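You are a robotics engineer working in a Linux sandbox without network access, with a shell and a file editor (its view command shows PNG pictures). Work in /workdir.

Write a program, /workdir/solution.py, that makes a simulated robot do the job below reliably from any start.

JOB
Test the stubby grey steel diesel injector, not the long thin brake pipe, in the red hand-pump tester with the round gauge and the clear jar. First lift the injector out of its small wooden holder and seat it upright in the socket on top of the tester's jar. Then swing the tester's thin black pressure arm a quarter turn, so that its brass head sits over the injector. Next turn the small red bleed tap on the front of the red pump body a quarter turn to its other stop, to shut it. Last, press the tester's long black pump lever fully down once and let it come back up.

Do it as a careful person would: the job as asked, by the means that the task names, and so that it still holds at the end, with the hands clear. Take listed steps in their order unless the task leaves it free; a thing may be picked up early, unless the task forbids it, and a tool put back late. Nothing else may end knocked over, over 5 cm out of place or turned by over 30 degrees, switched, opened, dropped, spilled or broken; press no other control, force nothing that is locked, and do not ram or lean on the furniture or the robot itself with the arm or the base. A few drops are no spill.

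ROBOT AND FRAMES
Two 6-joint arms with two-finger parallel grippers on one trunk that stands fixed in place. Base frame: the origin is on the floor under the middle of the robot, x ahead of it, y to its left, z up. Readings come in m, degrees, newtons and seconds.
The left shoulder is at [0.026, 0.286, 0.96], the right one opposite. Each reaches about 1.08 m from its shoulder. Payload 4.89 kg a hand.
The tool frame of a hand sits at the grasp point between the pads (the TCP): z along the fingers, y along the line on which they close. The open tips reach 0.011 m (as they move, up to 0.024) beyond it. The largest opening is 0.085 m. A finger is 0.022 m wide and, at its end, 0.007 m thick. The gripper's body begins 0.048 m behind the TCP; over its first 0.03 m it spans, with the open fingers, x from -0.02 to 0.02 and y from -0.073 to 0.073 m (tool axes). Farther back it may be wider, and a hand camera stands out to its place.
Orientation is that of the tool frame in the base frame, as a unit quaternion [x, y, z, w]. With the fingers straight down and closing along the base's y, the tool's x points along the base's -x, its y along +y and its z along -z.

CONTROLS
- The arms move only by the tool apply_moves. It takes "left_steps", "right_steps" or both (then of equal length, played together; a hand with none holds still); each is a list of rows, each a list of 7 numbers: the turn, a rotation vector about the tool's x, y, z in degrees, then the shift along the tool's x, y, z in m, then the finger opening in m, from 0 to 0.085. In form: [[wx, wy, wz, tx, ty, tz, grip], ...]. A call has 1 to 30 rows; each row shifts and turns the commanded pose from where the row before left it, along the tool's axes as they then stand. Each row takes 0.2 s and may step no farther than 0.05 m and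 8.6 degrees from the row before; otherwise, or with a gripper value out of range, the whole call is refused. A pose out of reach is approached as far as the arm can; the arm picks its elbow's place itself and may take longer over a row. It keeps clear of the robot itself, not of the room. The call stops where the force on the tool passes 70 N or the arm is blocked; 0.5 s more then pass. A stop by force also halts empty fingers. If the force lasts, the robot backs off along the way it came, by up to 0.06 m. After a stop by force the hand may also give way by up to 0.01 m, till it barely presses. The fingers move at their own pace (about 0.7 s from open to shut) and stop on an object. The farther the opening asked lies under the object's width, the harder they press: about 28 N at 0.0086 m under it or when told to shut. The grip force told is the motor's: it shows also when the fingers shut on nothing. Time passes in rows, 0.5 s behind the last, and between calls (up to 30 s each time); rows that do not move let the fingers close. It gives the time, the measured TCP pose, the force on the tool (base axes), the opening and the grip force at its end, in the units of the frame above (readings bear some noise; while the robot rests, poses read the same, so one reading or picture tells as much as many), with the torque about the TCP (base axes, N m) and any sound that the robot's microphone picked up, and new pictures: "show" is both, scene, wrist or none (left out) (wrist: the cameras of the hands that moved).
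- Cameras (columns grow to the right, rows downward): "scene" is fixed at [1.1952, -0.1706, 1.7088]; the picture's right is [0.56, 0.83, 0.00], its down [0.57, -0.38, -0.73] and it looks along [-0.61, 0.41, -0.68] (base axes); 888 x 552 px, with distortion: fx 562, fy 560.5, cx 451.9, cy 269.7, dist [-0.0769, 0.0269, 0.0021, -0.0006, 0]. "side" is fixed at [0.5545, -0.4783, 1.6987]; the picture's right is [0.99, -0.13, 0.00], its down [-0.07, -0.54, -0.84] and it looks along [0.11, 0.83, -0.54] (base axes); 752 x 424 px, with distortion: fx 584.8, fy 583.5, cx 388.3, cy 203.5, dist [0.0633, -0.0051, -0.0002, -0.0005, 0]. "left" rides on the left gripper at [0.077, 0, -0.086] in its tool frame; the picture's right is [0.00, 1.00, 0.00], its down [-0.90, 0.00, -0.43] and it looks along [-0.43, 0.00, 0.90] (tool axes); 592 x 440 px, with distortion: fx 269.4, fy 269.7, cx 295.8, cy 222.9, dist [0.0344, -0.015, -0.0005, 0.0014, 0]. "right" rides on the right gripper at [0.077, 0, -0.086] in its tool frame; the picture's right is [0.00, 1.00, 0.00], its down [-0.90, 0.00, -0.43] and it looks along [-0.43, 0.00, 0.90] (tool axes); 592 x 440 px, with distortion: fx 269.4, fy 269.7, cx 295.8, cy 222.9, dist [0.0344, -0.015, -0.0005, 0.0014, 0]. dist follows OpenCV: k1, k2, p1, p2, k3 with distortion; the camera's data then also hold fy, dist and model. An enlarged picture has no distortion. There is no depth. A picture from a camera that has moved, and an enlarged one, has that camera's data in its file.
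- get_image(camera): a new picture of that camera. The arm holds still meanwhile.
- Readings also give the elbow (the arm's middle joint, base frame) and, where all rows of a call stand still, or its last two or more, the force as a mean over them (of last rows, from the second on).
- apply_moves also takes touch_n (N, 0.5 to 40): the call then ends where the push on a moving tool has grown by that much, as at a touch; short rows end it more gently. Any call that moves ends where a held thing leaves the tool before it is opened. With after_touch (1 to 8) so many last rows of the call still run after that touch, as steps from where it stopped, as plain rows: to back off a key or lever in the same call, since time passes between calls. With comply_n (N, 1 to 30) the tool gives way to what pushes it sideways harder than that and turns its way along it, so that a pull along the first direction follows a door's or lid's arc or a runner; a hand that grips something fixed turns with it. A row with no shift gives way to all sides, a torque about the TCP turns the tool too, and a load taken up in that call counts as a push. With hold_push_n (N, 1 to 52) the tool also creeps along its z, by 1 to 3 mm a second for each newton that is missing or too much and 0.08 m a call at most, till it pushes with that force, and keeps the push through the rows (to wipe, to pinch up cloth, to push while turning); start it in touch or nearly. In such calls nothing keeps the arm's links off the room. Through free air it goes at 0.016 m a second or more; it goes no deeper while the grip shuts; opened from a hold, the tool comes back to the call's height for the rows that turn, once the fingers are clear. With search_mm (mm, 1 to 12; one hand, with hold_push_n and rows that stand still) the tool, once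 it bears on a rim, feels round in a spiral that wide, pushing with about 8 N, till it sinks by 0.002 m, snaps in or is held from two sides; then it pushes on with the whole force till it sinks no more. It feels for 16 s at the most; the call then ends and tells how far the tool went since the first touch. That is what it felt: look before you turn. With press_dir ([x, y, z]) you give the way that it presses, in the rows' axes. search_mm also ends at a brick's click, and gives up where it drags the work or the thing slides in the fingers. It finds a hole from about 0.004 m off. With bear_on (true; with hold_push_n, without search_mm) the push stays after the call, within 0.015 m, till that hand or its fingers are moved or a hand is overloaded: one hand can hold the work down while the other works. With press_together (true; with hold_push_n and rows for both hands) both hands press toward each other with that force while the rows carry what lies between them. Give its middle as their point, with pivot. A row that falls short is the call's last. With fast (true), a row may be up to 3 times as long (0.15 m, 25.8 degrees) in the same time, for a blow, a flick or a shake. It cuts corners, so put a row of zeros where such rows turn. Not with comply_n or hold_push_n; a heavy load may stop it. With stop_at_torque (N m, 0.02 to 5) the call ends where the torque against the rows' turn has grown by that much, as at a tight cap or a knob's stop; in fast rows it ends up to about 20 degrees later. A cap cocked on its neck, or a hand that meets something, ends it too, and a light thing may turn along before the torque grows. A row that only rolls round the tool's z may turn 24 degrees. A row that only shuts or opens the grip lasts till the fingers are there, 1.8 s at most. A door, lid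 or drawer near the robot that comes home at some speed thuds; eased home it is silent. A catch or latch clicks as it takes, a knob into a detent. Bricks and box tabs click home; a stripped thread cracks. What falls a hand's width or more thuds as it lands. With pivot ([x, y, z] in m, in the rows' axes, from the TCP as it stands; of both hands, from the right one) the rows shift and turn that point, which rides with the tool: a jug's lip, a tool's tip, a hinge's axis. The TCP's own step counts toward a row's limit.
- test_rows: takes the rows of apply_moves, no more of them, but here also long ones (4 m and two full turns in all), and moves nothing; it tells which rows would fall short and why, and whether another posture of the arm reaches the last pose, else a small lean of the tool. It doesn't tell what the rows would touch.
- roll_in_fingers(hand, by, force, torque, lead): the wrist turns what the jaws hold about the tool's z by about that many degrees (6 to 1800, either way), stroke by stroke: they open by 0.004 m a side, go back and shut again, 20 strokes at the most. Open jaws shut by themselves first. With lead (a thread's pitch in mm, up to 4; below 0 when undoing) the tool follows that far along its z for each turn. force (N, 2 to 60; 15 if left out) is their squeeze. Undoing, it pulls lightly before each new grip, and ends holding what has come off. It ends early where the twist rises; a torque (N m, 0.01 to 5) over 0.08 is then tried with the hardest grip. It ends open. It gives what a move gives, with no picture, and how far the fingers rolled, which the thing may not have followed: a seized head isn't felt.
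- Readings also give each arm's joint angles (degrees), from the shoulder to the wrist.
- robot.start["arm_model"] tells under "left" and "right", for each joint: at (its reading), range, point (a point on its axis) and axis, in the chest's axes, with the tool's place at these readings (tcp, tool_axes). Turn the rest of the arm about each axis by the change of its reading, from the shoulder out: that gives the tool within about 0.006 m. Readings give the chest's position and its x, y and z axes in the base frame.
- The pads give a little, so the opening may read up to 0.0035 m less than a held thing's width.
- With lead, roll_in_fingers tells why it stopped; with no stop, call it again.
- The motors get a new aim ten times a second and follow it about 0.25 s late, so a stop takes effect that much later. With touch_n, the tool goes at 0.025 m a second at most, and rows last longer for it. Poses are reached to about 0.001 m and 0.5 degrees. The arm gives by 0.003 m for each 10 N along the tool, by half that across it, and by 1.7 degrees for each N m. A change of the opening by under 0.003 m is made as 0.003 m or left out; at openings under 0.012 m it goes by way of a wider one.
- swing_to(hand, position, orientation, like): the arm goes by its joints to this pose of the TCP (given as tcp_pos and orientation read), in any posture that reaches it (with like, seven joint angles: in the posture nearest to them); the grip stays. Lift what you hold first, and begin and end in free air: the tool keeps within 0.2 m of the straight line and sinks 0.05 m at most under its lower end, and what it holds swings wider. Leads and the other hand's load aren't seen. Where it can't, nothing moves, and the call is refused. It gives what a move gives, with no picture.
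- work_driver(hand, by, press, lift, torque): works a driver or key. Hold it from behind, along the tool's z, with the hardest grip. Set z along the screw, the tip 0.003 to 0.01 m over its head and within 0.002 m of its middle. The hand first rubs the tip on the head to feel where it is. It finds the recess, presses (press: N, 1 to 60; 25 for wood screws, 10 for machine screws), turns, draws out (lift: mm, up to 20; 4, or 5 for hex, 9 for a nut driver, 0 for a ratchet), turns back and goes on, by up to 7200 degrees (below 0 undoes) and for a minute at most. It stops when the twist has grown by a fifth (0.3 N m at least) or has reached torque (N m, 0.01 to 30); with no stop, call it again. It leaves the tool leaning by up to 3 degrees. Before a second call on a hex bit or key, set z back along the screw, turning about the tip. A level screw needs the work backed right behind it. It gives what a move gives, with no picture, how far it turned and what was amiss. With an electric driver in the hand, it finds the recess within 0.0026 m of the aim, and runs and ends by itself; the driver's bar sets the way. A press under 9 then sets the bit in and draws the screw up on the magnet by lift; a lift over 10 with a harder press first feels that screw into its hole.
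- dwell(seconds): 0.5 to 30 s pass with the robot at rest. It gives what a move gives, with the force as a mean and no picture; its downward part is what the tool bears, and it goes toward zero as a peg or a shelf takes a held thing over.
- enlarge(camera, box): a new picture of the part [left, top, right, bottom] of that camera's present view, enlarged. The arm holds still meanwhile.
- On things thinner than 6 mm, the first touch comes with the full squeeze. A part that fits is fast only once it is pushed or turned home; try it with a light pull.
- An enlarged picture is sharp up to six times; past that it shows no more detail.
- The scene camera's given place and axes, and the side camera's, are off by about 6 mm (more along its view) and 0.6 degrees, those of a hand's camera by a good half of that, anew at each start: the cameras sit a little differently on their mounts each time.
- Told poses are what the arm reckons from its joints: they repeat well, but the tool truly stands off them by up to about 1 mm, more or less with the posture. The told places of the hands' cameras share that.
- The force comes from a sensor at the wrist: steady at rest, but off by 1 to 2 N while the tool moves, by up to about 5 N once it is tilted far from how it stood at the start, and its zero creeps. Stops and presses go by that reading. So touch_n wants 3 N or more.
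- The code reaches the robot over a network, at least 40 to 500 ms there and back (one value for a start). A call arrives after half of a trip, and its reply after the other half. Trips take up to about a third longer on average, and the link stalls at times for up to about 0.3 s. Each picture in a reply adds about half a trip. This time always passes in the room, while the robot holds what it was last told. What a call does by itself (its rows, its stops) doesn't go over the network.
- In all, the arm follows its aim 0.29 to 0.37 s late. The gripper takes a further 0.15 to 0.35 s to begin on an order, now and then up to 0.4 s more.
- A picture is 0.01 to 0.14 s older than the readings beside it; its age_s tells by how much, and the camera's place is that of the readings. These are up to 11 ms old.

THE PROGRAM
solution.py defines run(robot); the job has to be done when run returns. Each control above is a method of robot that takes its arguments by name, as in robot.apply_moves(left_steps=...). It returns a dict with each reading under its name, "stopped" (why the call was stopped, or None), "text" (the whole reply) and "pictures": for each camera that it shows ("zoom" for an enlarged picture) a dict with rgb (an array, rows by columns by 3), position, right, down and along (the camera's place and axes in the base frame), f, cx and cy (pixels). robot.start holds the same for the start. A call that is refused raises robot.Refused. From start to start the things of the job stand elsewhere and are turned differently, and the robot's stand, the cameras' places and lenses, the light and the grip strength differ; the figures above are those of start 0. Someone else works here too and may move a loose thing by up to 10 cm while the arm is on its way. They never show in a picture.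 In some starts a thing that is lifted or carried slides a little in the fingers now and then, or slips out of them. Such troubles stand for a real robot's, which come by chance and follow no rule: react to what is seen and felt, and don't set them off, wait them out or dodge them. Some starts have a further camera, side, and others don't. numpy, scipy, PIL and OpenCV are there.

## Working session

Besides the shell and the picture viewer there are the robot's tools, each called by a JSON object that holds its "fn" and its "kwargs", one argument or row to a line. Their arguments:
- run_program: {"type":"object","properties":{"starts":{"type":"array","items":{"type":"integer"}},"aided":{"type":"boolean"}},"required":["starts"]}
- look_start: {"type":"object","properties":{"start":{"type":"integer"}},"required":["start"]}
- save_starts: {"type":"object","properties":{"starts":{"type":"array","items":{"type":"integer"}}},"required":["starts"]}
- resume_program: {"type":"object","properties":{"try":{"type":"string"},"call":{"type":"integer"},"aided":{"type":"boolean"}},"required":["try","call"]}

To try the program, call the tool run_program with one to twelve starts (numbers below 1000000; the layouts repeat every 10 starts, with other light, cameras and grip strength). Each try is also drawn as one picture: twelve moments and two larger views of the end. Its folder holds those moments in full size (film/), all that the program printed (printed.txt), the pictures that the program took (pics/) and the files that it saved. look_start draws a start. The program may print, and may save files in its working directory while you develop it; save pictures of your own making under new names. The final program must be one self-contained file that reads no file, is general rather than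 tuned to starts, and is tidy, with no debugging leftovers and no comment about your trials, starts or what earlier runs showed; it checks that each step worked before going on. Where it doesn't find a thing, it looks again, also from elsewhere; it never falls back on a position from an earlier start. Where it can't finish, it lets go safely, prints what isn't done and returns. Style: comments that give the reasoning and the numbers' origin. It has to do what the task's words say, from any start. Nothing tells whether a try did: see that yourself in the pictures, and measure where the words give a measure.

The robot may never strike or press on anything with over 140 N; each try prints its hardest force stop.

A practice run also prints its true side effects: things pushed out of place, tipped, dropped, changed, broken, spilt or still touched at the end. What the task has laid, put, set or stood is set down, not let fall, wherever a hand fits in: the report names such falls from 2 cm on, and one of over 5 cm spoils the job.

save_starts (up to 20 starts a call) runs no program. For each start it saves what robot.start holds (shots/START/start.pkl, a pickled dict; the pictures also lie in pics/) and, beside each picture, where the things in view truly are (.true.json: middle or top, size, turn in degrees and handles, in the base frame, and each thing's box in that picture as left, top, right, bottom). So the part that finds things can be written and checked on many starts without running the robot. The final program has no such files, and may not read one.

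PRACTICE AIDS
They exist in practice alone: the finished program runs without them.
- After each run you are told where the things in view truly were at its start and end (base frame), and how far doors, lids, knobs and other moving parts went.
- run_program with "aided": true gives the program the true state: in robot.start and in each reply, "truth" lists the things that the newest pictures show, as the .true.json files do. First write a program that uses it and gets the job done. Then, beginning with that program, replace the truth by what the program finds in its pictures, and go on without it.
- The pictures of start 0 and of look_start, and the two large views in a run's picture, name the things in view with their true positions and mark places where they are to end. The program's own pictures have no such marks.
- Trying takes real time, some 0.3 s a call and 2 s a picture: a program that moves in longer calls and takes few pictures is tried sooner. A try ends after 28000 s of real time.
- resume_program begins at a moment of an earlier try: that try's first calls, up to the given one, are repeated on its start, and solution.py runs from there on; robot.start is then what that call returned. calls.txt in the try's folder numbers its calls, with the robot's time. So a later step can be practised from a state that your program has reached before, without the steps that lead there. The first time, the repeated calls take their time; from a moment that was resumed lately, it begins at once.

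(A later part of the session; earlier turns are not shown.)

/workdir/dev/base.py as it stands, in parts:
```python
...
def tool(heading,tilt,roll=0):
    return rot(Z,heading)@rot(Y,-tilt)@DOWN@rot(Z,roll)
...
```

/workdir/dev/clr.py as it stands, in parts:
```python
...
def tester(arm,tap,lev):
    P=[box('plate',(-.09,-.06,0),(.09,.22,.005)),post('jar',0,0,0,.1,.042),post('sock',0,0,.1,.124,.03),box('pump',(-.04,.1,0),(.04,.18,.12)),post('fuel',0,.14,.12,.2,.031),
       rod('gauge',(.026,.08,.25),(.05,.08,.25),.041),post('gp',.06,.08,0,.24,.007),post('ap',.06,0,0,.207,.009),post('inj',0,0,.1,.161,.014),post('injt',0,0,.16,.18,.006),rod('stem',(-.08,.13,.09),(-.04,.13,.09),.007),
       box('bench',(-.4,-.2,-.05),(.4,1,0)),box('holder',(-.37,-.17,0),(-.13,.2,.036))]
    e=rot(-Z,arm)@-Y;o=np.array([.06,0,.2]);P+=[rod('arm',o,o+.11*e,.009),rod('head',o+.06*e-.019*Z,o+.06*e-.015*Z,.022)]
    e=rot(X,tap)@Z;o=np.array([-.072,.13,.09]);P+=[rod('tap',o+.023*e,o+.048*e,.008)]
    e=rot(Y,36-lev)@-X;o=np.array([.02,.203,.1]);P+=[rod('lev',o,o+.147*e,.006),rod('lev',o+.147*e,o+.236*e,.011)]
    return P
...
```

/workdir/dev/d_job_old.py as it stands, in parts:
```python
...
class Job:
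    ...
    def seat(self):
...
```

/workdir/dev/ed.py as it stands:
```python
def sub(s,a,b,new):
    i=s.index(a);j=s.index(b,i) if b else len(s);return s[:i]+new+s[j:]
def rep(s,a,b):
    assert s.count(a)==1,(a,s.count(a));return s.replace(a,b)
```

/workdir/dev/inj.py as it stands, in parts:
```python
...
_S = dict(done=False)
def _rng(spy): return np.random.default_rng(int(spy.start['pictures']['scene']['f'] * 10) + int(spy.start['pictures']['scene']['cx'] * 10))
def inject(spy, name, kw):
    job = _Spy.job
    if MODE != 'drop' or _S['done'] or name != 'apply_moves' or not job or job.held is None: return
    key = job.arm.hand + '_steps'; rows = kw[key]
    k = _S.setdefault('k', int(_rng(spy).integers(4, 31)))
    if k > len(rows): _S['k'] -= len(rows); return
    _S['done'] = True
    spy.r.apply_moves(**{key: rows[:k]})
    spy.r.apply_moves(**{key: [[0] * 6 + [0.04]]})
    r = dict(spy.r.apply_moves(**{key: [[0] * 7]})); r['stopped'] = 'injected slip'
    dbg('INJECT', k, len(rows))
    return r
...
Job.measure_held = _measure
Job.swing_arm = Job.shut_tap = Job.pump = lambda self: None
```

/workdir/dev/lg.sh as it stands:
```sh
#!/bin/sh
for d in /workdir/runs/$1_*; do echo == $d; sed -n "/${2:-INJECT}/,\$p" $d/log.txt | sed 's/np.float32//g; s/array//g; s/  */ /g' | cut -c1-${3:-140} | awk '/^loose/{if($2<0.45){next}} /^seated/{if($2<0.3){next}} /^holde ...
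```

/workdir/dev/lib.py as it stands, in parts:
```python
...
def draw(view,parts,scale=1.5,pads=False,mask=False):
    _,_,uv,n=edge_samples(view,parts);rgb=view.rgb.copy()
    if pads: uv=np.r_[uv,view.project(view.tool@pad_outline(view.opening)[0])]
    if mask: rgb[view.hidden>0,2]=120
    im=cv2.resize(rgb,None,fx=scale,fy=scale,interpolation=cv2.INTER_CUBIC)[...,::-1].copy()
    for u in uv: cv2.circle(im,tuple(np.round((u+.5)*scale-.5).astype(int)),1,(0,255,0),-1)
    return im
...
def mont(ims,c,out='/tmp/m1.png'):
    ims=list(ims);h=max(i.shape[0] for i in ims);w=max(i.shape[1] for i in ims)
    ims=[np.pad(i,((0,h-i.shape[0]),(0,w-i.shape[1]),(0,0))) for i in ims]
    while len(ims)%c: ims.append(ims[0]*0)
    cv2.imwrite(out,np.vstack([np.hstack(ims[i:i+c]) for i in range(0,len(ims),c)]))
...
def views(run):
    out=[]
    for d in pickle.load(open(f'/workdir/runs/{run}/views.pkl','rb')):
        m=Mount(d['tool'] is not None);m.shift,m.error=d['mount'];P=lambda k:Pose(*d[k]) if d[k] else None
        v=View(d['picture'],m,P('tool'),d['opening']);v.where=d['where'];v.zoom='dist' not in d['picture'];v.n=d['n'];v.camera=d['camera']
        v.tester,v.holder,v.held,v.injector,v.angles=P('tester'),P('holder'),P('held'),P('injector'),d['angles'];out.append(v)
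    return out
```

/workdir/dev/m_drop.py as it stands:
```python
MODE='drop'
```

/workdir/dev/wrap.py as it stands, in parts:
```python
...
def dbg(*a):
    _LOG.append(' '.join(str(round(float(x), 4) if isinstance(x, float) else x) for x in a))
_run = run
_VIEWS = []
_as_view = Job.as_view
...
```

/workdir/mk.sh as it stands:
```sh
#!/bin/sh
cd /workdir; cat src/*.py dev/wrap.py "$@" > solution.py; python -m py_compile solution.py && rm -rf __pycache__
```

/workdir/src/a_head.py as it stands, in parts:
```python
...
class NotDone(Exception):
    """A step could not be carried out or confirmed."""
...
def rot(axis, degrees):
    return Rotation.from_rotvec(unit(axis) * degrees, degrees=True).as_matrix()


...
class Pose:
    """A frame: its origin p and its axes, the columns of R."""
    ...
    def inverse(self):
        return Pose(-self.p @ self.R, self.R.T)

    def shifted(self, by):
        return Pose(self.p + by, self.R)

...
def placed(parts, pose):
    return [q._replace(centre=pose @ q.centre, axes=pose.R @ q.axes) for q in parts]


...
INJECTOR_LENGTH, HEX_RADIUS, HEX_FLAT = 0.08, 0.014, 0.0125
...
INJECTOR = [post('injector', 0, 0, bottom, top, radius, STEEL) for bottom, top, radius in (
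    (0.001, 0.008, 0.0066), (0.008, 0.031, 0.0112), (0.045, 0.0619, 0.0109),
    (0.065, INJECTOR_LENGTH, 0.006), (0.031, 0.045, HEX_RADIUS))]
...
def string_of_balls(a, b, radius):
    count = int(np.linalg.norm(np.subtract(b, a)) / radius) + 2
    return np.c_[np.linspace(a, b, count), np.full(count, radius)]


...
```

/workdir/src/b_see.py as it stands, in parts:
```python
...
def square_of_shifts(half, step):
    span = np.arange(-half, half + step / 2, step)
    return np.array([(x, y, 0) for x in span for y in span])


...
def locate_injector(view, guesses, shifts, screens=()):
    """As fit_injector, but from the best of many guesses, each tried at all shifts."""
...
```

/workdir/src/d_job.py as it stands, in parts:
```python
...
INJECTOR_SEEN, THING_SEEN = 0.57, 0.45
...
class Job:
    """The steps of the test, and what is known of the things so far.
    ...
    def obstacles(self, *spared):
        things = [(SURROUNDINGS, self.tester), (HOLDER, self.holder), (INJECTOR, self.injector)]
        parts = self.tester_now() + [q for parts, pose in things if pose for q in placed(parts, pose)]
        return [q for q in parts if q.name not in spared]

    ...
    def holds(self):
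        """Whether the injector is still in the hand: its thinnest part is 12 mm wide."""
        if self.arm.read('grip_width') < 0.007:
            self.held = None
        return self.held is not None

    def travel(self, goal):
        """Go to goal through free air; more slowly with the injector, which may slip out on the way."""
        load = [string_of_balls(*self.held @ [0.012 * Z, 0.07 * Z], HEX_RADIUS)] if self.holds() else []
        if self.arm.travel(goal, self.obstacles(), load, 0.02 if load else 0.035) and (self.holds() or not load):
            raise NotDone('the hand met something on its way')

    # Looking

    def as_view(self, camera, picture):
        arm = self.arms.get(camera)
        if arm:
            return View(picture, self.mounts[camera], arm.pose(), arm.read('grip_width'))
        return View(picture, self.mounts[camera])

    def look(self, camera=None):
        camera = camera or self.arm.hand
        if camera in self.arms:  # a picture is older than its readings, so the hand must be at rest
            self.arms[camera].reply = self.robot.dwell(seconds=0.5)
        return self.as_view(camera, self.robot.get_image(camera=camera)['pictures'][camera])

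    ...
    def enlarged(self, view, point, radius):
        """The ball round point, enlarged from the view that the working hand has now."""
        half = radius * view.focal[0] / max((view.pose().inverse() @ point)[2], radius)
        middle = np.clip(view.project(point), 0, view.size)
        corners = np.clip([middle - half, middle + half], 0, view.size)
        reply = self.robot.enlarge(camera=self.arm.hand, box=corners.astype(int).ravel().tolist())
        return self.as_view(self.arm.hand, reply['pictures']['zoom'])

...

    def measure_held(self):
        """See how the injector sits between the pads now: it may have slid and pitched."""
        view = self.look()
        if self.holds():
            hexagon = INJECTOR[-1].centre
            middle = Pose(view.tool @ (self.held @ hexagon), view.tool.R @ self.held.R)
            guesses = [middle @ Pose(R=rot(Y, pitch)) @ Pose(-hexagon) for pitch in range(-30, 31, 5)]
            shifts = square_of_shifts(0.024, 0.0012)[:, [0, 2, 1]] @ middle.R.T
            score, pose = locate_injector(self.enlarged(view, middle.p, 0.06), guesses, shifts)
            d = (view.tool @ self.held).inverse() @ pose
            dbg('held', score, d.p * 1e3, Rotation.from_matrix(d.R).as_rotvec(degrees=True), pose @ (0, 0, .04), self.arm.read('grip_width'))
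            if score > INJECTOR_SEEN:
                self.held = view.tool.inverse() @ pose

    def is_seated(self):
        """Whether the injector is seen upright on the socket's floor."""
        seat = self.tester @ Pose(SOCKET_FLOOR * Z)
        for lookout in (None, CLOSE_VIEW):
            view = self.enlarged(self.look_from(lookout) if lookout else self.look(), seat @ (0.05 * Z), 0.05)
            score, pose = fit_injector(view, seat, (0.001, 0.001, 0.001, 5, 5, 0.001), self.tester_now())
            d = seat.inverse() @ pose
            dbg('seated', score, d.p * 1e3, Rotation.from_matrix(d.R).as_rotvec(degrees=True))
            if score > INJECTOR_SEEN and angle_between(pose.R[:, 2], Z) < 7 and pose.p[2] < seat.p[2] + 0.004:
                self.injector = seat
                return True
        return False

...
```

```bash
cd /workdir && grep -h '!!' runs/010_start37/log.txt | cut -c1-300; echo; dev/lg.sh 013 INJECT 170 | head -120
```

```text
!! 29 t=50.6 rows=6 [0.7887, 0.1521, 1.0646] F=[-1.4, -0.2, 0.6] w=0.0 stopped in row 6 (left hand): the held thing left the tool; the commanded pose is now the measured one ['heard: thud']

== /workdir/runs/013_start41
INJECT 1 8
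!! 23 t=44.2 rows=8 [0.6306, 0.046, 0.9724] F=[2.0, -0.1, -0.1] w=0.0156 injected slip 
held 0.745932 [ -0.6795 0.0312 -21.7621] [ 0.1223 0.9167 -0.0046] [0.6244 0.0594 0.9402] 0.0156
place 0 7
foot [-0.0003 -0.0002 -0. ] True
fmax 2.8089 time 63.3 calls 33
== /workdir/runs/013_start42
INJECT 10 12
!! 23 t=45.9 rows=12 [0.7464, 0.1688, 0.9751] F=[1.2, 2.3, 1.0] w=0.0 injected slip 
loose 0.8986839 [-0.1267 -0.0118 0.0101] [ 0.9996 -0.0255 0.0083] [0.744 0.1605 0.8704]
grasp 18 False
loose 0.85598665 [-0.1282 -0.0118 0.0131] [ 0.9997 -0.0247 0.0016] [0.7424 0.1605 0.8734]
loose 0.75315297 [-0.1279 -0.0118 0.0126] [ 0.9996 -0.0251 0.0115] [0.7427 0.1605 0.873 ]
held 0.74615717 [-0.5105 0.5492 0.0231] [-0.0568 0.1184 -0.0022] [0.7424 0.1612 0.9195] 0.0289
place None 7
place None 7
held 0.8464023 [ 0.4314 -0.1399 -0.0259] [ 0.0273 -0.126 -0.001 ] [0.6685 0.0924 0.9236] 0.0289
place 0 5
foot [0.0011 0.0001 0.0006] True
loose 0.85070467 [-0.1989 -0.0803 0.0076] [-1. -0.002 -0.0042] [0.6718 0.092 0.8679]
grasp 0 False
loose 0.9242028 [-0.201 -0.08 0.011] [-0.9999 0.0021 -0.015 ] [0.6696 0.0923 0.8713]
loose 0.7278654 [-0.2003 -0.0803 0.0121] [-0.9999 -0.0002 0.0157] [0.6703 0.092 0.8724]
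held 0.8013578 [-0.8111 1.5838 -0.1336] [ 0.7659 0.9333 -0.0368] [0.6574 0.0914 0.9171] 0.0289
held 0.71280426 [ 0.6656 -0.5236 0.1454] [-0.1703 -0.6974 -0.0075] [0.871 0.1724 1.0508] 0.0289
place 0 7
foot [-0.0005 -0.0002 0.0003] True
seated 0.9078509 [-3.0319 -0.2746 -0.0358] [-0.1884 0.8453 -0.0007]
fmax 5.3907 time 178.1 calls 94
== /workdir/runs/013_start44
INJECT 7 14
!! 24 t=58.9 rows=14 [0.761, -0.0593, 1.0661] F=[-0.3, 0.2, 0.3] w=0.0 injected slip 
loose 0.79610276 [-0.21 -0.0206 0.0075] [-0.9876 -0.1569 -0.0007] [0.6788 0.0281 0.8679]
grasp 0 False
loose 0.90073425 [-0.2117 -0.0202 0.0108] [-0.9872 -0.1586 -0.015 ] [0.6779 0.0296 0.8713]
loose 0.7344529 [-0.2115 -0.0203 0.012 ] [-0.9871 -0.1582 -0.0223] [0.678 0.0293 0.8725]
held 0.7730997 [ 1.3837 -0.3828 -0.3532] [-0.0356 -1.3507 -0.002 ] [0.6682 0.0368 0.9173] 0.0289
held 0.64378524 [-0.8534 0.168 -0.6261] [-0.0986 -0.1092 -0.0043] [ 0.8418 -0.1035 1.0493] 0.0289
place 0 7
foot [ 0.0006 -0.0011 -0.0007] True
seated 0.8786126 [ 1.6432 -0.4491 -0.0816] [-0.0766 0.3114 0.0001]
fmax 2.6268 time 143.6 calls 66
== /workdir/runs/013_start45
INJECT 1 8
!! 23 t=43.0 rows=8 [0.6877, 0.1015, 0.9736] F=[0.4, 0.2, 0.3] w=0.0 injected slip 
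loose 0.91816413 [-0.1366 -0.0221 0.0094] [ 0.9227 -0.3853 -0.0129] [0.7303 0.0457 0.8695]
grasp 0 False
loose 0.9441806 [-0.1387 -0.0225 0.0108] [ 0.922 -0.387 -0.0104] [0.7285 0.0469 0.8708]
loose 0.80260736 [-0.1393 -0.0221 0.0113] [ 0.9214 -0.3874 0.0309] [0.7284 0.0476 0.8714]
!! 47 t=81.6 rows=5 [0.7341, 0.0341, 0.9319] F=[-0.4, -0.5, -0.2] w=0.0 stopped in row 5 (left hand): the held thing left the tool; the commanded pose is now the measured
loose 0.93718547 [-0.1317 -0.0036 0.0083] [ 0.9732 -0.23 -0.0058] [0.7468 0.0553 0.8684]
grasp 12 False
loose 0.8712352 [-0.1342 -0.0033 0.0105] [ 0.972 -0.2349 -0.004 ] [0.7453 0.0573 0.8706]
loose 0.7395134 [-0.1348 -0.0034 0.012 ] [ 0.9733 -0.2281 -0.0262] [0.7447 0.0576 0.8721]
held 0.48155951 [9.7667 2.5951 1.5371] [4.3752 6.0406 0.1538] [0.7437 0.0433 0.8991] 0.0256
held 0.46173155 [34.7112 -1.2798 -2.0865] [ -1.4699 -17.2901 -0.1952] [ 0.8583 -0.0504 1.0457] 0.0253
place 0 7
foot [ 0.0002 -0.0009 0.0292] True
!! 77 t=142.0 rows=1 [0.8259, -0.0191, 1.0065] F=[0.7, -1.5, 1.5] w=0.0253 stopped in row 1 (left hand): it sank and bears again, or is held from two sides; the commanded
search time: 142.0
left_tcp_pos: [0.8259, -0.0191, 1.0065]
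left_orientation: [0.296, 0.725, -0.24, 0.573]
left_ft_force: [0.7, -1.5, 1.5]
left_mean force: [0.65, -1.23, 3.68]
left_moment: [0.18, 0.07, 0.05]
left_grip_width: 0.0253
left_grasp_force: 42.1
left_joint angles: [12.7, 50.6, 0.0, 81.8, 207.0, 58.7, -7.7]
left_elbow: [0.3791, 0.341, 1.23]
right_tcp_pos: [0.374, -0.1027, 1.28]
right_orientation: [-0.0022 -0.0017 0.0046]
held 0.44991928 [ 2.0009 1.4507 -2.8553] [-0.5858 1.3988 0.0079] [ 0.8438 -0.0372 1.0018] 0.0253
seated 0.8923065 [-0.3224 -0.3412 0.0311] [-0.05 0.2645 0. ]
fmax 5.86 time 149.3 calls 85
== /workdir/runs/013_start48
INJECT 1 10
!! 23 t=40.8 rows=10 [0.7119, 0.1994, 0.9725] F=[-0.3, 0.0, -0.3] w=0.0156 injected slip 
held 0.6965692 [ -0.1158 -0.3318 -22.0587] [-0.0279 0.6501 0. ] [0.7014 0.2059 0.9408] 0.0156
place 0 7
foot [-0.0003 0.0002 -0.0002] True
fmax 2.4104 time 59.9 calls 33
== /workdir/runs/013_start49
INJECT 4 14
!! 24 t=49.4 rows=14 [0.6745, -0.1213, 1.0341] F=[1.7, -0.3, 0.6] w=0.0 injected slip 
seated 0.3 [-0.0211 0.3139 0.1315] [-3.7267 1.3184 -0.003 ]
loose 0.9128608 [-0.0495 -0.1282 0.0124] [ 0.6987 -0.7152 -0.0168] [ 0.6463 -0.2324 0.8727]
grasp 18 False
loose 0.82624906 [-0.0514 -0.1288 0.012 ] [ 0.6968 -0.7169 -0.0229] [ 0.6445 -0.2315 0.8723]
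loose 0.76426345 [-0.0515 -0.1283 0.0121] [ 0.6955 -0.7185 -0.0102] [ 0.6447 -0.2311 0.8723]
held 0.8263823 [ 0.2351 -0.2482 0.6114] [-0.1745 0.2805 -0.0077] [ 0.6445 -0.2321 0.9185] 0.0288
place None 7
place None 7
held 0.8840758 [ 0.2101 -0.1546 -0.0378] [ 0.0297 -0.1238 -0.0014] [0.7133 0.0516 0.9223] 0.0288
place 0 5
foot [-0.0002 -0.0005 -0.0002] True
loose 0.8380079 [-0.2004 0.1198 0.0077] [-1. -0.0007 -0.0019] [0.7146 0.0497 0.868 ]
grasp 0 False
loose 0.86948353 [-0.203 0.1196 0.0106] [-0.9999 -0.0001 -0.0148] [0.7127 0.0514 0.8708]
loose 0.7520162 [-0.2024 0.1194 0.0126] [-0.9998 -0.0014 -0.0204] [0.7129 0.0508 0.8728]
held 0.7884208 [ 1.3901 -0.8452 -0.6582] [-0.0993 -1.7938 -0.0082] [0.705 0.0593 0.917 ] 0.0288
held 0.718988 [-1.4852 0.1915 0.7811] [0.2014 2.0311 0.0181] [ 0.7708 -0.1771 1.05 ] 0.0288
place 0 7
foot [ 0.0002 -0.0001 0.025 ] True
!! 92 t=200.3 rows=1 [0.7588, -0.168, 1.0022] F=[4.1, -0.6, 3.0] w=0.0288 stopped in row 1 (left hand): it sank and bears again, or is held from two sides; the commanded 
search time: 200.3
left_tcp_pos: [0.7588, -0.168, 1.0022]
left_orientation: [0.303, 0.734, -0.226, 0.565]
left_ft_force: [4.1, -0.6, 3.0]
left_mean force: [3.13, -0.54, 6.72]
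left_moment: [0.22, 0.34, -0.32]
left_grip_width: 0.0288
left_grasp_force: 19.5
left_joint angles: [27.3, 52.6, 0.0, 76.9, 203.8, 73.8, -5.1]
left_elbow: [0.357, 0.259, 1.218]
right_tcp_pos: [0.341, -0.1849, 1.3275]
right_orientatio [-0.0027 -0.0011 -0.0001]
held 0.4505667 [9.4594 0.0959 5.0551] [ 0.1155 -3.561 0.0609] [ 0.7742 -0.1832 1.0051] 0.0288
seated 0.8640155 [-0.3235 -2.694 -0.3255] [-0.2467 0.3019 -0. ]
fmax 5.3526 time 207.6 calls 100
```

```bash
cd /workdir && python - <<'E'
exec(open('dev/ed.py').read())
s=open('src/d_job.py').read()
s=sub(s,'    def travel(self, goal):','    # Looking','''    def travel(self, goal):
        """Go to goal through free air; more slowly with the injector, and no farther if that falls."""
        load = [string_of_balls(*self.held @ [0.012 * Z, 0.07 * Z], HEX_RADIUS)] if self.holds() else []
        stopped = self.arm.travel(goal, self.obstacles(), load, 0.02 if load else 0.035)
        if stopped and 'left the tool' not in stopped:
            raise NotDone('the hand met something on its way')
        if stopped and self.holds():  # it slipped, but the fingers caught it again
            self.measure_held()
            self.travel(goal)

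''')
s=sub(s,'    def measure_held(self):','    def is_seated','''    def measure_held(self):
        """See how the injector sits between the pads now. It may have slid and pitched,
        and it sits askew if the stub on its side has come under a pad."""
        view = self.look()
        if not self.holds():
            return
        hexagon = Pose(INJECTOR[-1].centre)
        middle = view.tool @ self.held @ hexagon
        view = self.enlarged(view, middle.p, 0.06)
        shifts = square_of_shifts(0.024, 0.0012)[:, [0, 2, 1]] @ middle.R.T
        for skews in ([(0, 0)], product((-0.002, 0, 0.002), (-4, 0, 4))):
            guesses = [middle @ Pose(aside * Y, rot(Y, pitch) @ rot(X, skew)) @ hexagon.inverse()
                       for (aside, skew), pitch in product(skews, range(-30, 31, 5))]
            score, pose = locate_injector(view, guesses, shifts, self.obstacles())
            dbg('held', score, *dbg_pose(view.tool @ self.held, pose), pose @ (0, 0, .04), self.arm.read('grip_width'))
            if score > INJECTOR_SEEN:
                self.held = view.tool.inverse() @ pose
                return

''')
s=rep(s,"""            d = seat.inverse() @ pose
            dbg('seated', score, d.p * 1e3, Rotation.from_matrix(d.R).as_rotvec(degrees=True))
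""","""            dbg('seated', score, *dbg_pose(seat, pose))
""")
open('src/d_job.py','w').write(s)
s=open('dev/wrap.py').read()
s=rep(s,"_run = run\n","def dbg_pose(a, b):\n    d = a.inverse() @ b; return d.p * 1e3, Rotation.from_matrix(d.R).as_rotvec(degrees=True)\n_run = run\n")
open('dev/wrap.py','w').write(s)
s=open('dev/inj.py').read()
s=rep(s,"'injected slip'","'injected: the held thing left the tool'")
open('dev/inj.py','w').write(s)
E
cat > dev/u11.py <<'E'
exec(open('/workdir/dev/lib.py').read())
import itertools
def dbg_pose(a, b):
    d = a.inverse() @ b; return d.p * 1e3, Rotation.from_matrix(d.R).as_rotvec(degrees=True)
class A:
    def read(s,n): return s.w
ims=[]
for run in sys.argv[1:]:
    for v in views(run):
        if v.zoom and 'measure_held' in v.where:
            j=Job.__new__(Job);j.arm=A();j.arm.w=v.opening;j.tester,j.holder,j.held,j.injector,j.angles=v.tester,v.holder,v.held,v.injector,v.angles
            j.look=lambda:v;j.enlarged=lambda *a:v
            print(run,v.n,end=' ');t=time.time();j.measure_held();print('   ',round(time.time()-t,1))
            ims.append(draw(v,placed(INJECTOR,v.tool@j.held),.5))
mont(ims[:12],4)
E
python dev/u11.py 013_start45 013_start49 013_start44 013_start41
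```

```text
013_start45 22 held 0.8718211 [ 0.71 -0.56 -0.27] [-0.09 -0.79  0.  ] [0.68 0.11 0.96] 0.0253
    1.7
013_start45 69 held 0.48155951 [9.77 2.6  1.54] [4.38 6.04 0.15] [0.74 0.04 0.9 ] 0.0256
held 0.71678466 [2.13 2.77 0.54] [ 1.02 -2.54 -0.04] [0.74 0.04 0.91] 0.0256
    12.8
013_start45 74 held 0.46173155 [34.71 -1.28 -2.09] [ -1.47 -17.29  -0.2 ] [ 0.86 -0.05  1.05] 0.0253
held 0.7251245 [2.17 2.24 0.73] [ 0.04 -0.59  0.  ] [ 0.85 -0.03  1.05] 0.0253
    12.6
013_start45 80 held 0.89018875 [ 1.79  1.86 -3.21] [-0.28  1.16 -0.  ] [ 0.84 -0.04  1.  ] 0.0253
    1.6
013_start49 22 held 0.8926538 [-0.18 -0.23 -0.16] [-0.17 -0.49  0.  ] [ 0.6  -0.04  0.96] 0.0252
    1.6
013_start49 53 held 0.8263823 [ 0.24 -0.25  0.61] [-0.17  0.28 -0.01] [ 0.64 -0.23  0.92] 0.0288
    1.7
013_start49 58 held 0.8840758 [ 0.21 -0.15 -0.04] [ 0.03 -0.12 -0.  ] [0.71 0.05 0.92] 0.0288
    1.4
013_start49 84 held 0.7884208 [ 1.39 -0.85 -0.66] [-0.1  -1.79 -0.01] [0.71 0.06 0.92] 0.0288
    1.5
013_start49 89 held 0.718988 [-1.49  0.19  0.78] [0.2  2.03 0.02] [ 0.77 -0.18  1.05] 0.0288
    1.5
013_start49 95 held 0.88489133 [ 1.   -0.15  1.34] [-0.16  0.15 -0.  ] [ 0.77 -0.18  1.  ] 0.0288
    1.2
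013_start44 22 held 0.89101976 [ 0.27  0.71 -0.52] [ 0.03 -0.67  0.  ] [0.61 0.03 0.96] 0.0252
    1.2
013_start44 54 held 0.7730997 [ 1.38 -0.38 -0.35] [-0.04 -1.35 -0.  ] [0.67 0.04 0.92] 0.0289
    1.4
013_start44 59 held 0.64378524 [-0.85  0.17 -0.63] [-0.1  -0.11 -0.  ] [ 0.84 -0.1   1.05] 0.0289
    1.5
013_start41 22 held 0.9149843 [ 0.18 -0.4  -0.06] [-0.01 -0.76 -0.  ] [0.62 0.06 0.96] 0.0252
    1.4
013_start41 27 held 0.745932 [ -0.68   0.03 -21.76] [ 0.12  0.92 -0.  ] [0.62 0.06 0.94] 0.0156
    1.1
```

```bash
cd /workdir && python - <<'E'
exec(open('dev/ed.py').read())
s=open('src/d_job.py').read()
s=sub(s,'    def measure_held(self):','            score, pose = locate_injector(view, guesses','''    def measure_held(self):
        """See how the injector sits between the pads now. It may have slid and pitched,
        and it sits off their middle if the stub on its side has come under a pad."""
        view = self.look()
        if not self.holds():
            return
        hexagon = Pose(INJECTOR[-1].centre)
        middle = view.tool @ self.held @ hexagon
        view = self.enlarged(view, middle.p, 0.06)
        shifts = square_of_shifts(0.024, 0.0012)[:, [0, 2, 1]] @ middle.R.T
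        for aside in (0, -0.0025, 0.0025):
            guesses = [middle @ Pose(aside * Y, rot(Y, pitch)) @ hexagon.inverse() for pitch in range(-30, 31, 5)]
''')
open('src/d_job.py','w').write(s)
E
python dev/u11.py 013_start45; ls runs/011_start29; cat runs/011_start29/printed.txt; python -c "
import json
for t in json.load(open('/workdir/shots/0/pics/000_scene.true.json'))['things']: print({k:v for k,v in t.items() if k not in ('box',)})" | cut -c1-260
```

```text
013_start45 22 held 0.8718211 [ 0.71 -0.56 -0.27] [-0.09 -0.79  0.  ] [0.68 0.11 0.96] 0.0253
    1.6
013_start45 69 held 0.48155951 [9.77 2.6  1.54] [4.38 6.04 0.15] [0.74 0.04 0.9 ] 0.0256
held 0.7109731 [2.13 2.77 0.55] [ 1.02 -2.53  0.05] [0.74 0.04 0.91] 0.0256
    3.4
013_start45 74 held 0.46173155 [34.71 -1.28 -2.09] [ -1.47 -17.29  -0.2 ] [ 0.86 -0.05  1.05] 0.0253
held 0.51126987 [ -2.04  -3.71 -20.62] [ -1.54 -28.5   -0.26] [ 0.83 -0.02  1.02] 0.0253
held 0.72446746 [2.16 2.24 0.73] [ 0.04 -0.58 -0.  ] [ 0.85 -0.03  1.05] 0.0253
    5.0
013_start45 80 held 0.89018875 [ 1.79  1.86 -3.21] [-0.28  1.16 -0.  ] [ 0.84 -0.04  1.  ] 0.0253
    1.7
calls.txt
film
film.png
log.txt
moves.txt
pics
printed.txt
solution.py
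views.pkl
Done: injector seated, pressure arm over it, bleed tap shut, one pump stroke made.
{'name': 'diesel injector', 'centre': [0.7, 0.228, 0.912], 'size': [0.029, 0.025, 0.08], 'yaw': 0.0, 'tilt': 0, 'foot_top_z': [0.872, 0.952]}
{'name': 'diesel nozzle tester holder', 'top': [0.92, 0.17, 0.96], 'size': [0.027, 0.027], 'yaw': -90.0}
{'name': 'diesel nozzle tester pressure pipe', 'centre': [0.98, 0.111, 1.06], 'handles': [[0.98, 0.09, 1.06]], 'moves': 'turns', 'axis': [0.0, 0.0, -1.0], 'pivot': [0.98, 0.17, 1.06], 'now': 0.0, 'shut_open': [0.0, 90.0]}
{'name': 'diesel nozzle tester bleed tap', 'centre': [0.848, 0.3, 0.975], 'handles': [[0.848, 0.3, 0.986]], 'moves': 'turns', 'axis': [-1.0, 0.0, 0.0], 'pivot': [0.848, 0.3, 0.95], 'now': 90.0, 'shut_open': [0.0, 90.0]}
{'name': 'diesel nozzle tester pump lever', 'centre': [0.836, 0.37, 1.037], 'handles': [[0.786, 0.373, 1.073]], 'moves': 'turns', 'axis': [0.0, -1.0, 0.0], 'pivot': [0.94, 0.365, 0.96], 'now': -0.0, 'shut_open': [0.0, 35.0]}
```

```bash
cd /workdir && python - <<'E'
exec(open('dev/ed.py').read())
s=open('src/d_job.py').read()
s=sub(s,'    def measure_held(self):','    def is_seated','''    def measure_held(self):
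        """See how the injector sits between the pads now. It may have slid and pitched,
        and it sits off their middle if the stub on its side has come under a pad."""
        view = self.look()
        if self.holds():
            hexagon = Pose(INJECTOR[-1].centre)
            middle = view.tool @ self.held @ hexagon
            guesses = [middle @ Pose(aside * Y, rot(Y, pitch)) @ hexagon.inverse()
                       for aside, pitch in product((0, -0.0025, 0.0025), range(-30, 31, 5))]
            shifts = square_of_shifts(0.024, 0.0012)[:, [0, 2, 1]] @ middle.R.T
            score, pose = locate_injector(self.enlarged(view, middle.p, 0.06), guesses, shifts, self.obstacles())
            dbg('held', score, *dbg_pose(view.tool @ self.held, pose), pose @ (0, 0, .04), self.arm.read('grip_width'))
            if score > INJECTOR_SEEN:
                self.held = view.tool.inverse() @ pose

''')
open('src/d_job.py','w').write(s)
E
(python dev/u11.py 013_start45 013_start49 013_start44 013_start41 013_start48 > /tmp/a.txt &  python dev/u11.py $(cd runs; ls -d 011_*) 013_start42 > /tmp/b.txt; wait); cat /tmp/a.txt /tmp/b.txt | grep held
```

```text
013_start45 22 held 0.8718211 [ 0.71 -0.56 -0.27] [-0.09 -0.79  0.  ] [0.68 0.11 0.96] 0.0253
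013_start45 69 held 0.71660596 [2.11 2.77 0.54] [ 1.02 -2.53 -0.05] [0.74 0.04 0.91] 0.0256
013_start45 74 held 0.72446746 [2.16 2.24 0.73] [ 0.04 -0.58 -0.  ] [ 0.85 -0.03  1.05] 0.0253
013_start45 80 held 0.88994056 [ 1.82  1.85 -3.2 ] [-0.28  1.13 -0.  ] [ 0.84 -0.04  1.  ] 0.0253
013_start49 22 held 0.8926538 [-0.18 -0.23 -0.16] [-0.17 -0.49  0.  ] [ 0.6  -0.04  0.96] 0.0252
013_start49 53 held 0.8263823 [ 0.24 -0.25  0.61] [-0.17  0.28 -0.01] [ 0.64 -0.23  0.92] 0.0288
013_start49 58 held 0.8840758 [ 0.21 -0.15 -0.04] [ 0.03 -0.12 -0.  ] [0.71 0.05 0.92] 0.0288
013_start49 84 held 0.7884208 [ 1.39 -0.85 -0.66] [-0.1  -1.79 -0.01] [0.71 0.06 0.92] 0.0288
013_start49 89 held 0.718988 [-1.49  0.19  0.78] [0.2  2.03 0.02] [ 0.77 -0.18  1.05] 0.0288
013_start49 95 held 0.88489133 [ 1.   -0.15  1.34] [-0.16  0.15 -0.  ] [ 0.77 -0.18  1.  ] 0.0288
013_start44 22 held 0.89101976 [ 0.27  0.71 -0.52] [ 0.03 -0.67  0.  ] [0.61 0.03 0.96] 0.0252
013_start44 54 held 0.7730997 [ 1.38 -0.38 -0.35] [-0.04 -1.35 -0.  ] [0.67 0.04 0.92] 0.0289
013_start44 59 held 0.64378524 [-0.85  0.17 -0.63] [-0.1  -0.11 -0.  ] [ 0.84 -0.1   1.05] 0.0289
013_start41 22 held 0.9149843 [ 0.18 -0.4  -0.06] [-0.01 -0.76 -0.  ] [0.62 0.06 0.96] 0.0252
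013_start41 27 held 0.745932 [ -0.68   0.03 -21.76] [ 0.12  0.92 -0.  ] [0.62 0.06 0.94] 0.0156
013_start48 22 held 0.91219187 [ 0.57 -0.06  0.07] [ 0.03 -0.56 -0.  ] [0.7  0.21 0.96] 0.0253
013_start48 27 held 0.6965692 [ -0.12  -0.33 -22.06] [-0.03  0.65  0.  ] [0.7  0.21 0.94] 0.0156
011_start23 22 held 0.927676 [ 0.5  -1.07 -0.02] [ 0.   -0.47  0.  ] [0.75 0.1  0.95] 0.0253
011_start23 26 held 0.8898146 [-0.25  0.06  0.2 ] [0.   0.12 0.  ] [0.92 0.17 1.05] 0.0253
011_start24 22 held 0.91855186 [ 0.28 -0.68  0.15] [ 0.02 -0.62  0.  ] [0.61 0.03 0.95] 0.0252
011_start24 26 held 0.8792302 [-0.14 -0.12 -0.39] [-0.07  0.2   0.01] [ 0.84 -0.11  1.05] 0.0252
011_start26 22 held 0.9020917 [ 0.46 -0.41  0.11] [-0.06 -0.66 -0.  ] [ 0.56 -0.41  0.95] 0.0253
011_start26 26 held 0.8841549 [-0.72  0.21 -0.07] [ 0.05  0.26 -0.  ] [ 0.73 -0.5   1.05] 0.0253
011_start28 22 held 0.88976955 [ 0.44  0.2  -0.1 ] [ 0.09 -0.6   0.  ] [0.7  0.21 0.95] 0.0252
011_start28 26 held 0.91021454 [-0.33 -0.05  0.17] [-0.08  0.34  0.  ] [0.92 0.17 1.05] 0.0252
011_start29 22 held 0.9195548 [ 0.38 -0.4  -0.01] [-0.02 -0.68 -0.  ] [ 0.6  -0.04  0.95] 0.0252
011_start29 26 held 0.85195106 [-1.03  0.2  -0.19] [ 0.    0.32 -0.  ] [ 0.77 -0.18  1.05] 0.0252
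011_start37 22 held 0.90540224 [ 0.69 -0.38  0.42] [ 0.14 -1.07  0.01] [0.58 0.1  0.95] 0.0252
011_start37 26 held 0.86912817 [-0.35  0.19 -0.43] [-0.08  0.03  0.01] [0.87 0.17 1.05] 0.0252
013_start42 22 held 0.8537605 [ 0.34  0.97 -0.18] [-0.15 -0.56  0.  ] [0.65 0.28 0.96] 0.0253
013_start42 50 held 0.74615717 [-0.51  0.55  0.02] [-0.06  0.12 -0.  ] [0.74 0.16 0.92] 0.0289
013_start42 55 held 0.8464023 [ 0.43 -0.14 -0.03] [ 0.03 -0.13 -0.  ] [0.67 0.09 0.92] 0.0289
013_start42 81 held 0.8013578 [-0.81  1.58 -0.13] [ 0.77  0.93 -0.04] [0.66 0.09 0.92] 0.0289
013_start42 87 held 0.71280426 [ 0.67 -0.52  0.15] [-0.17 -0.7  -0.01] [0.87 0.17 1.05] 0.0289
```

```bash
cd /workdir && python - <<'E'
exec(open('dev/ed.py').read())
s=open('dev/inj.py').read()
s=rep(s,"Job.swing_arm = Job.shut_tap = Job.pump = lambda self: None\n",'''_fi = Job.find_injector
def _find(self):
    _fi(self); _S['f'] = _S.get('f', 0) + 1
    if MODE == 'moved' and _S['f'] == 1:
        rng = _rng(self.robot)
        while True:
            a = rng.uniform(0, 360); d = rng.uniform(.01, .1); p = self.holder.shifted(d * rot(Z, a) @ X)
            if (self.tester.inverse() @ p.p)[0] < -.14: break
        self.injector = self.holder = Pose(p.p, p.R @ rot(Z, rng.uniform(-20, 20))); dbg('INJECT', a, d)
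Job.find_injector = _find
''')
open('dev/inj.py','w').write(s)
open('dev/m_moved.py','w').write("MODE='moved'\n")
open('dev/short.py','w').write("Job.swing_arm = Job.shut_tap = Job.pump = lambda self: None\n")
E
./mk.sh dev/inj.py dev/m_moved.py
```

```text
(no output)
```

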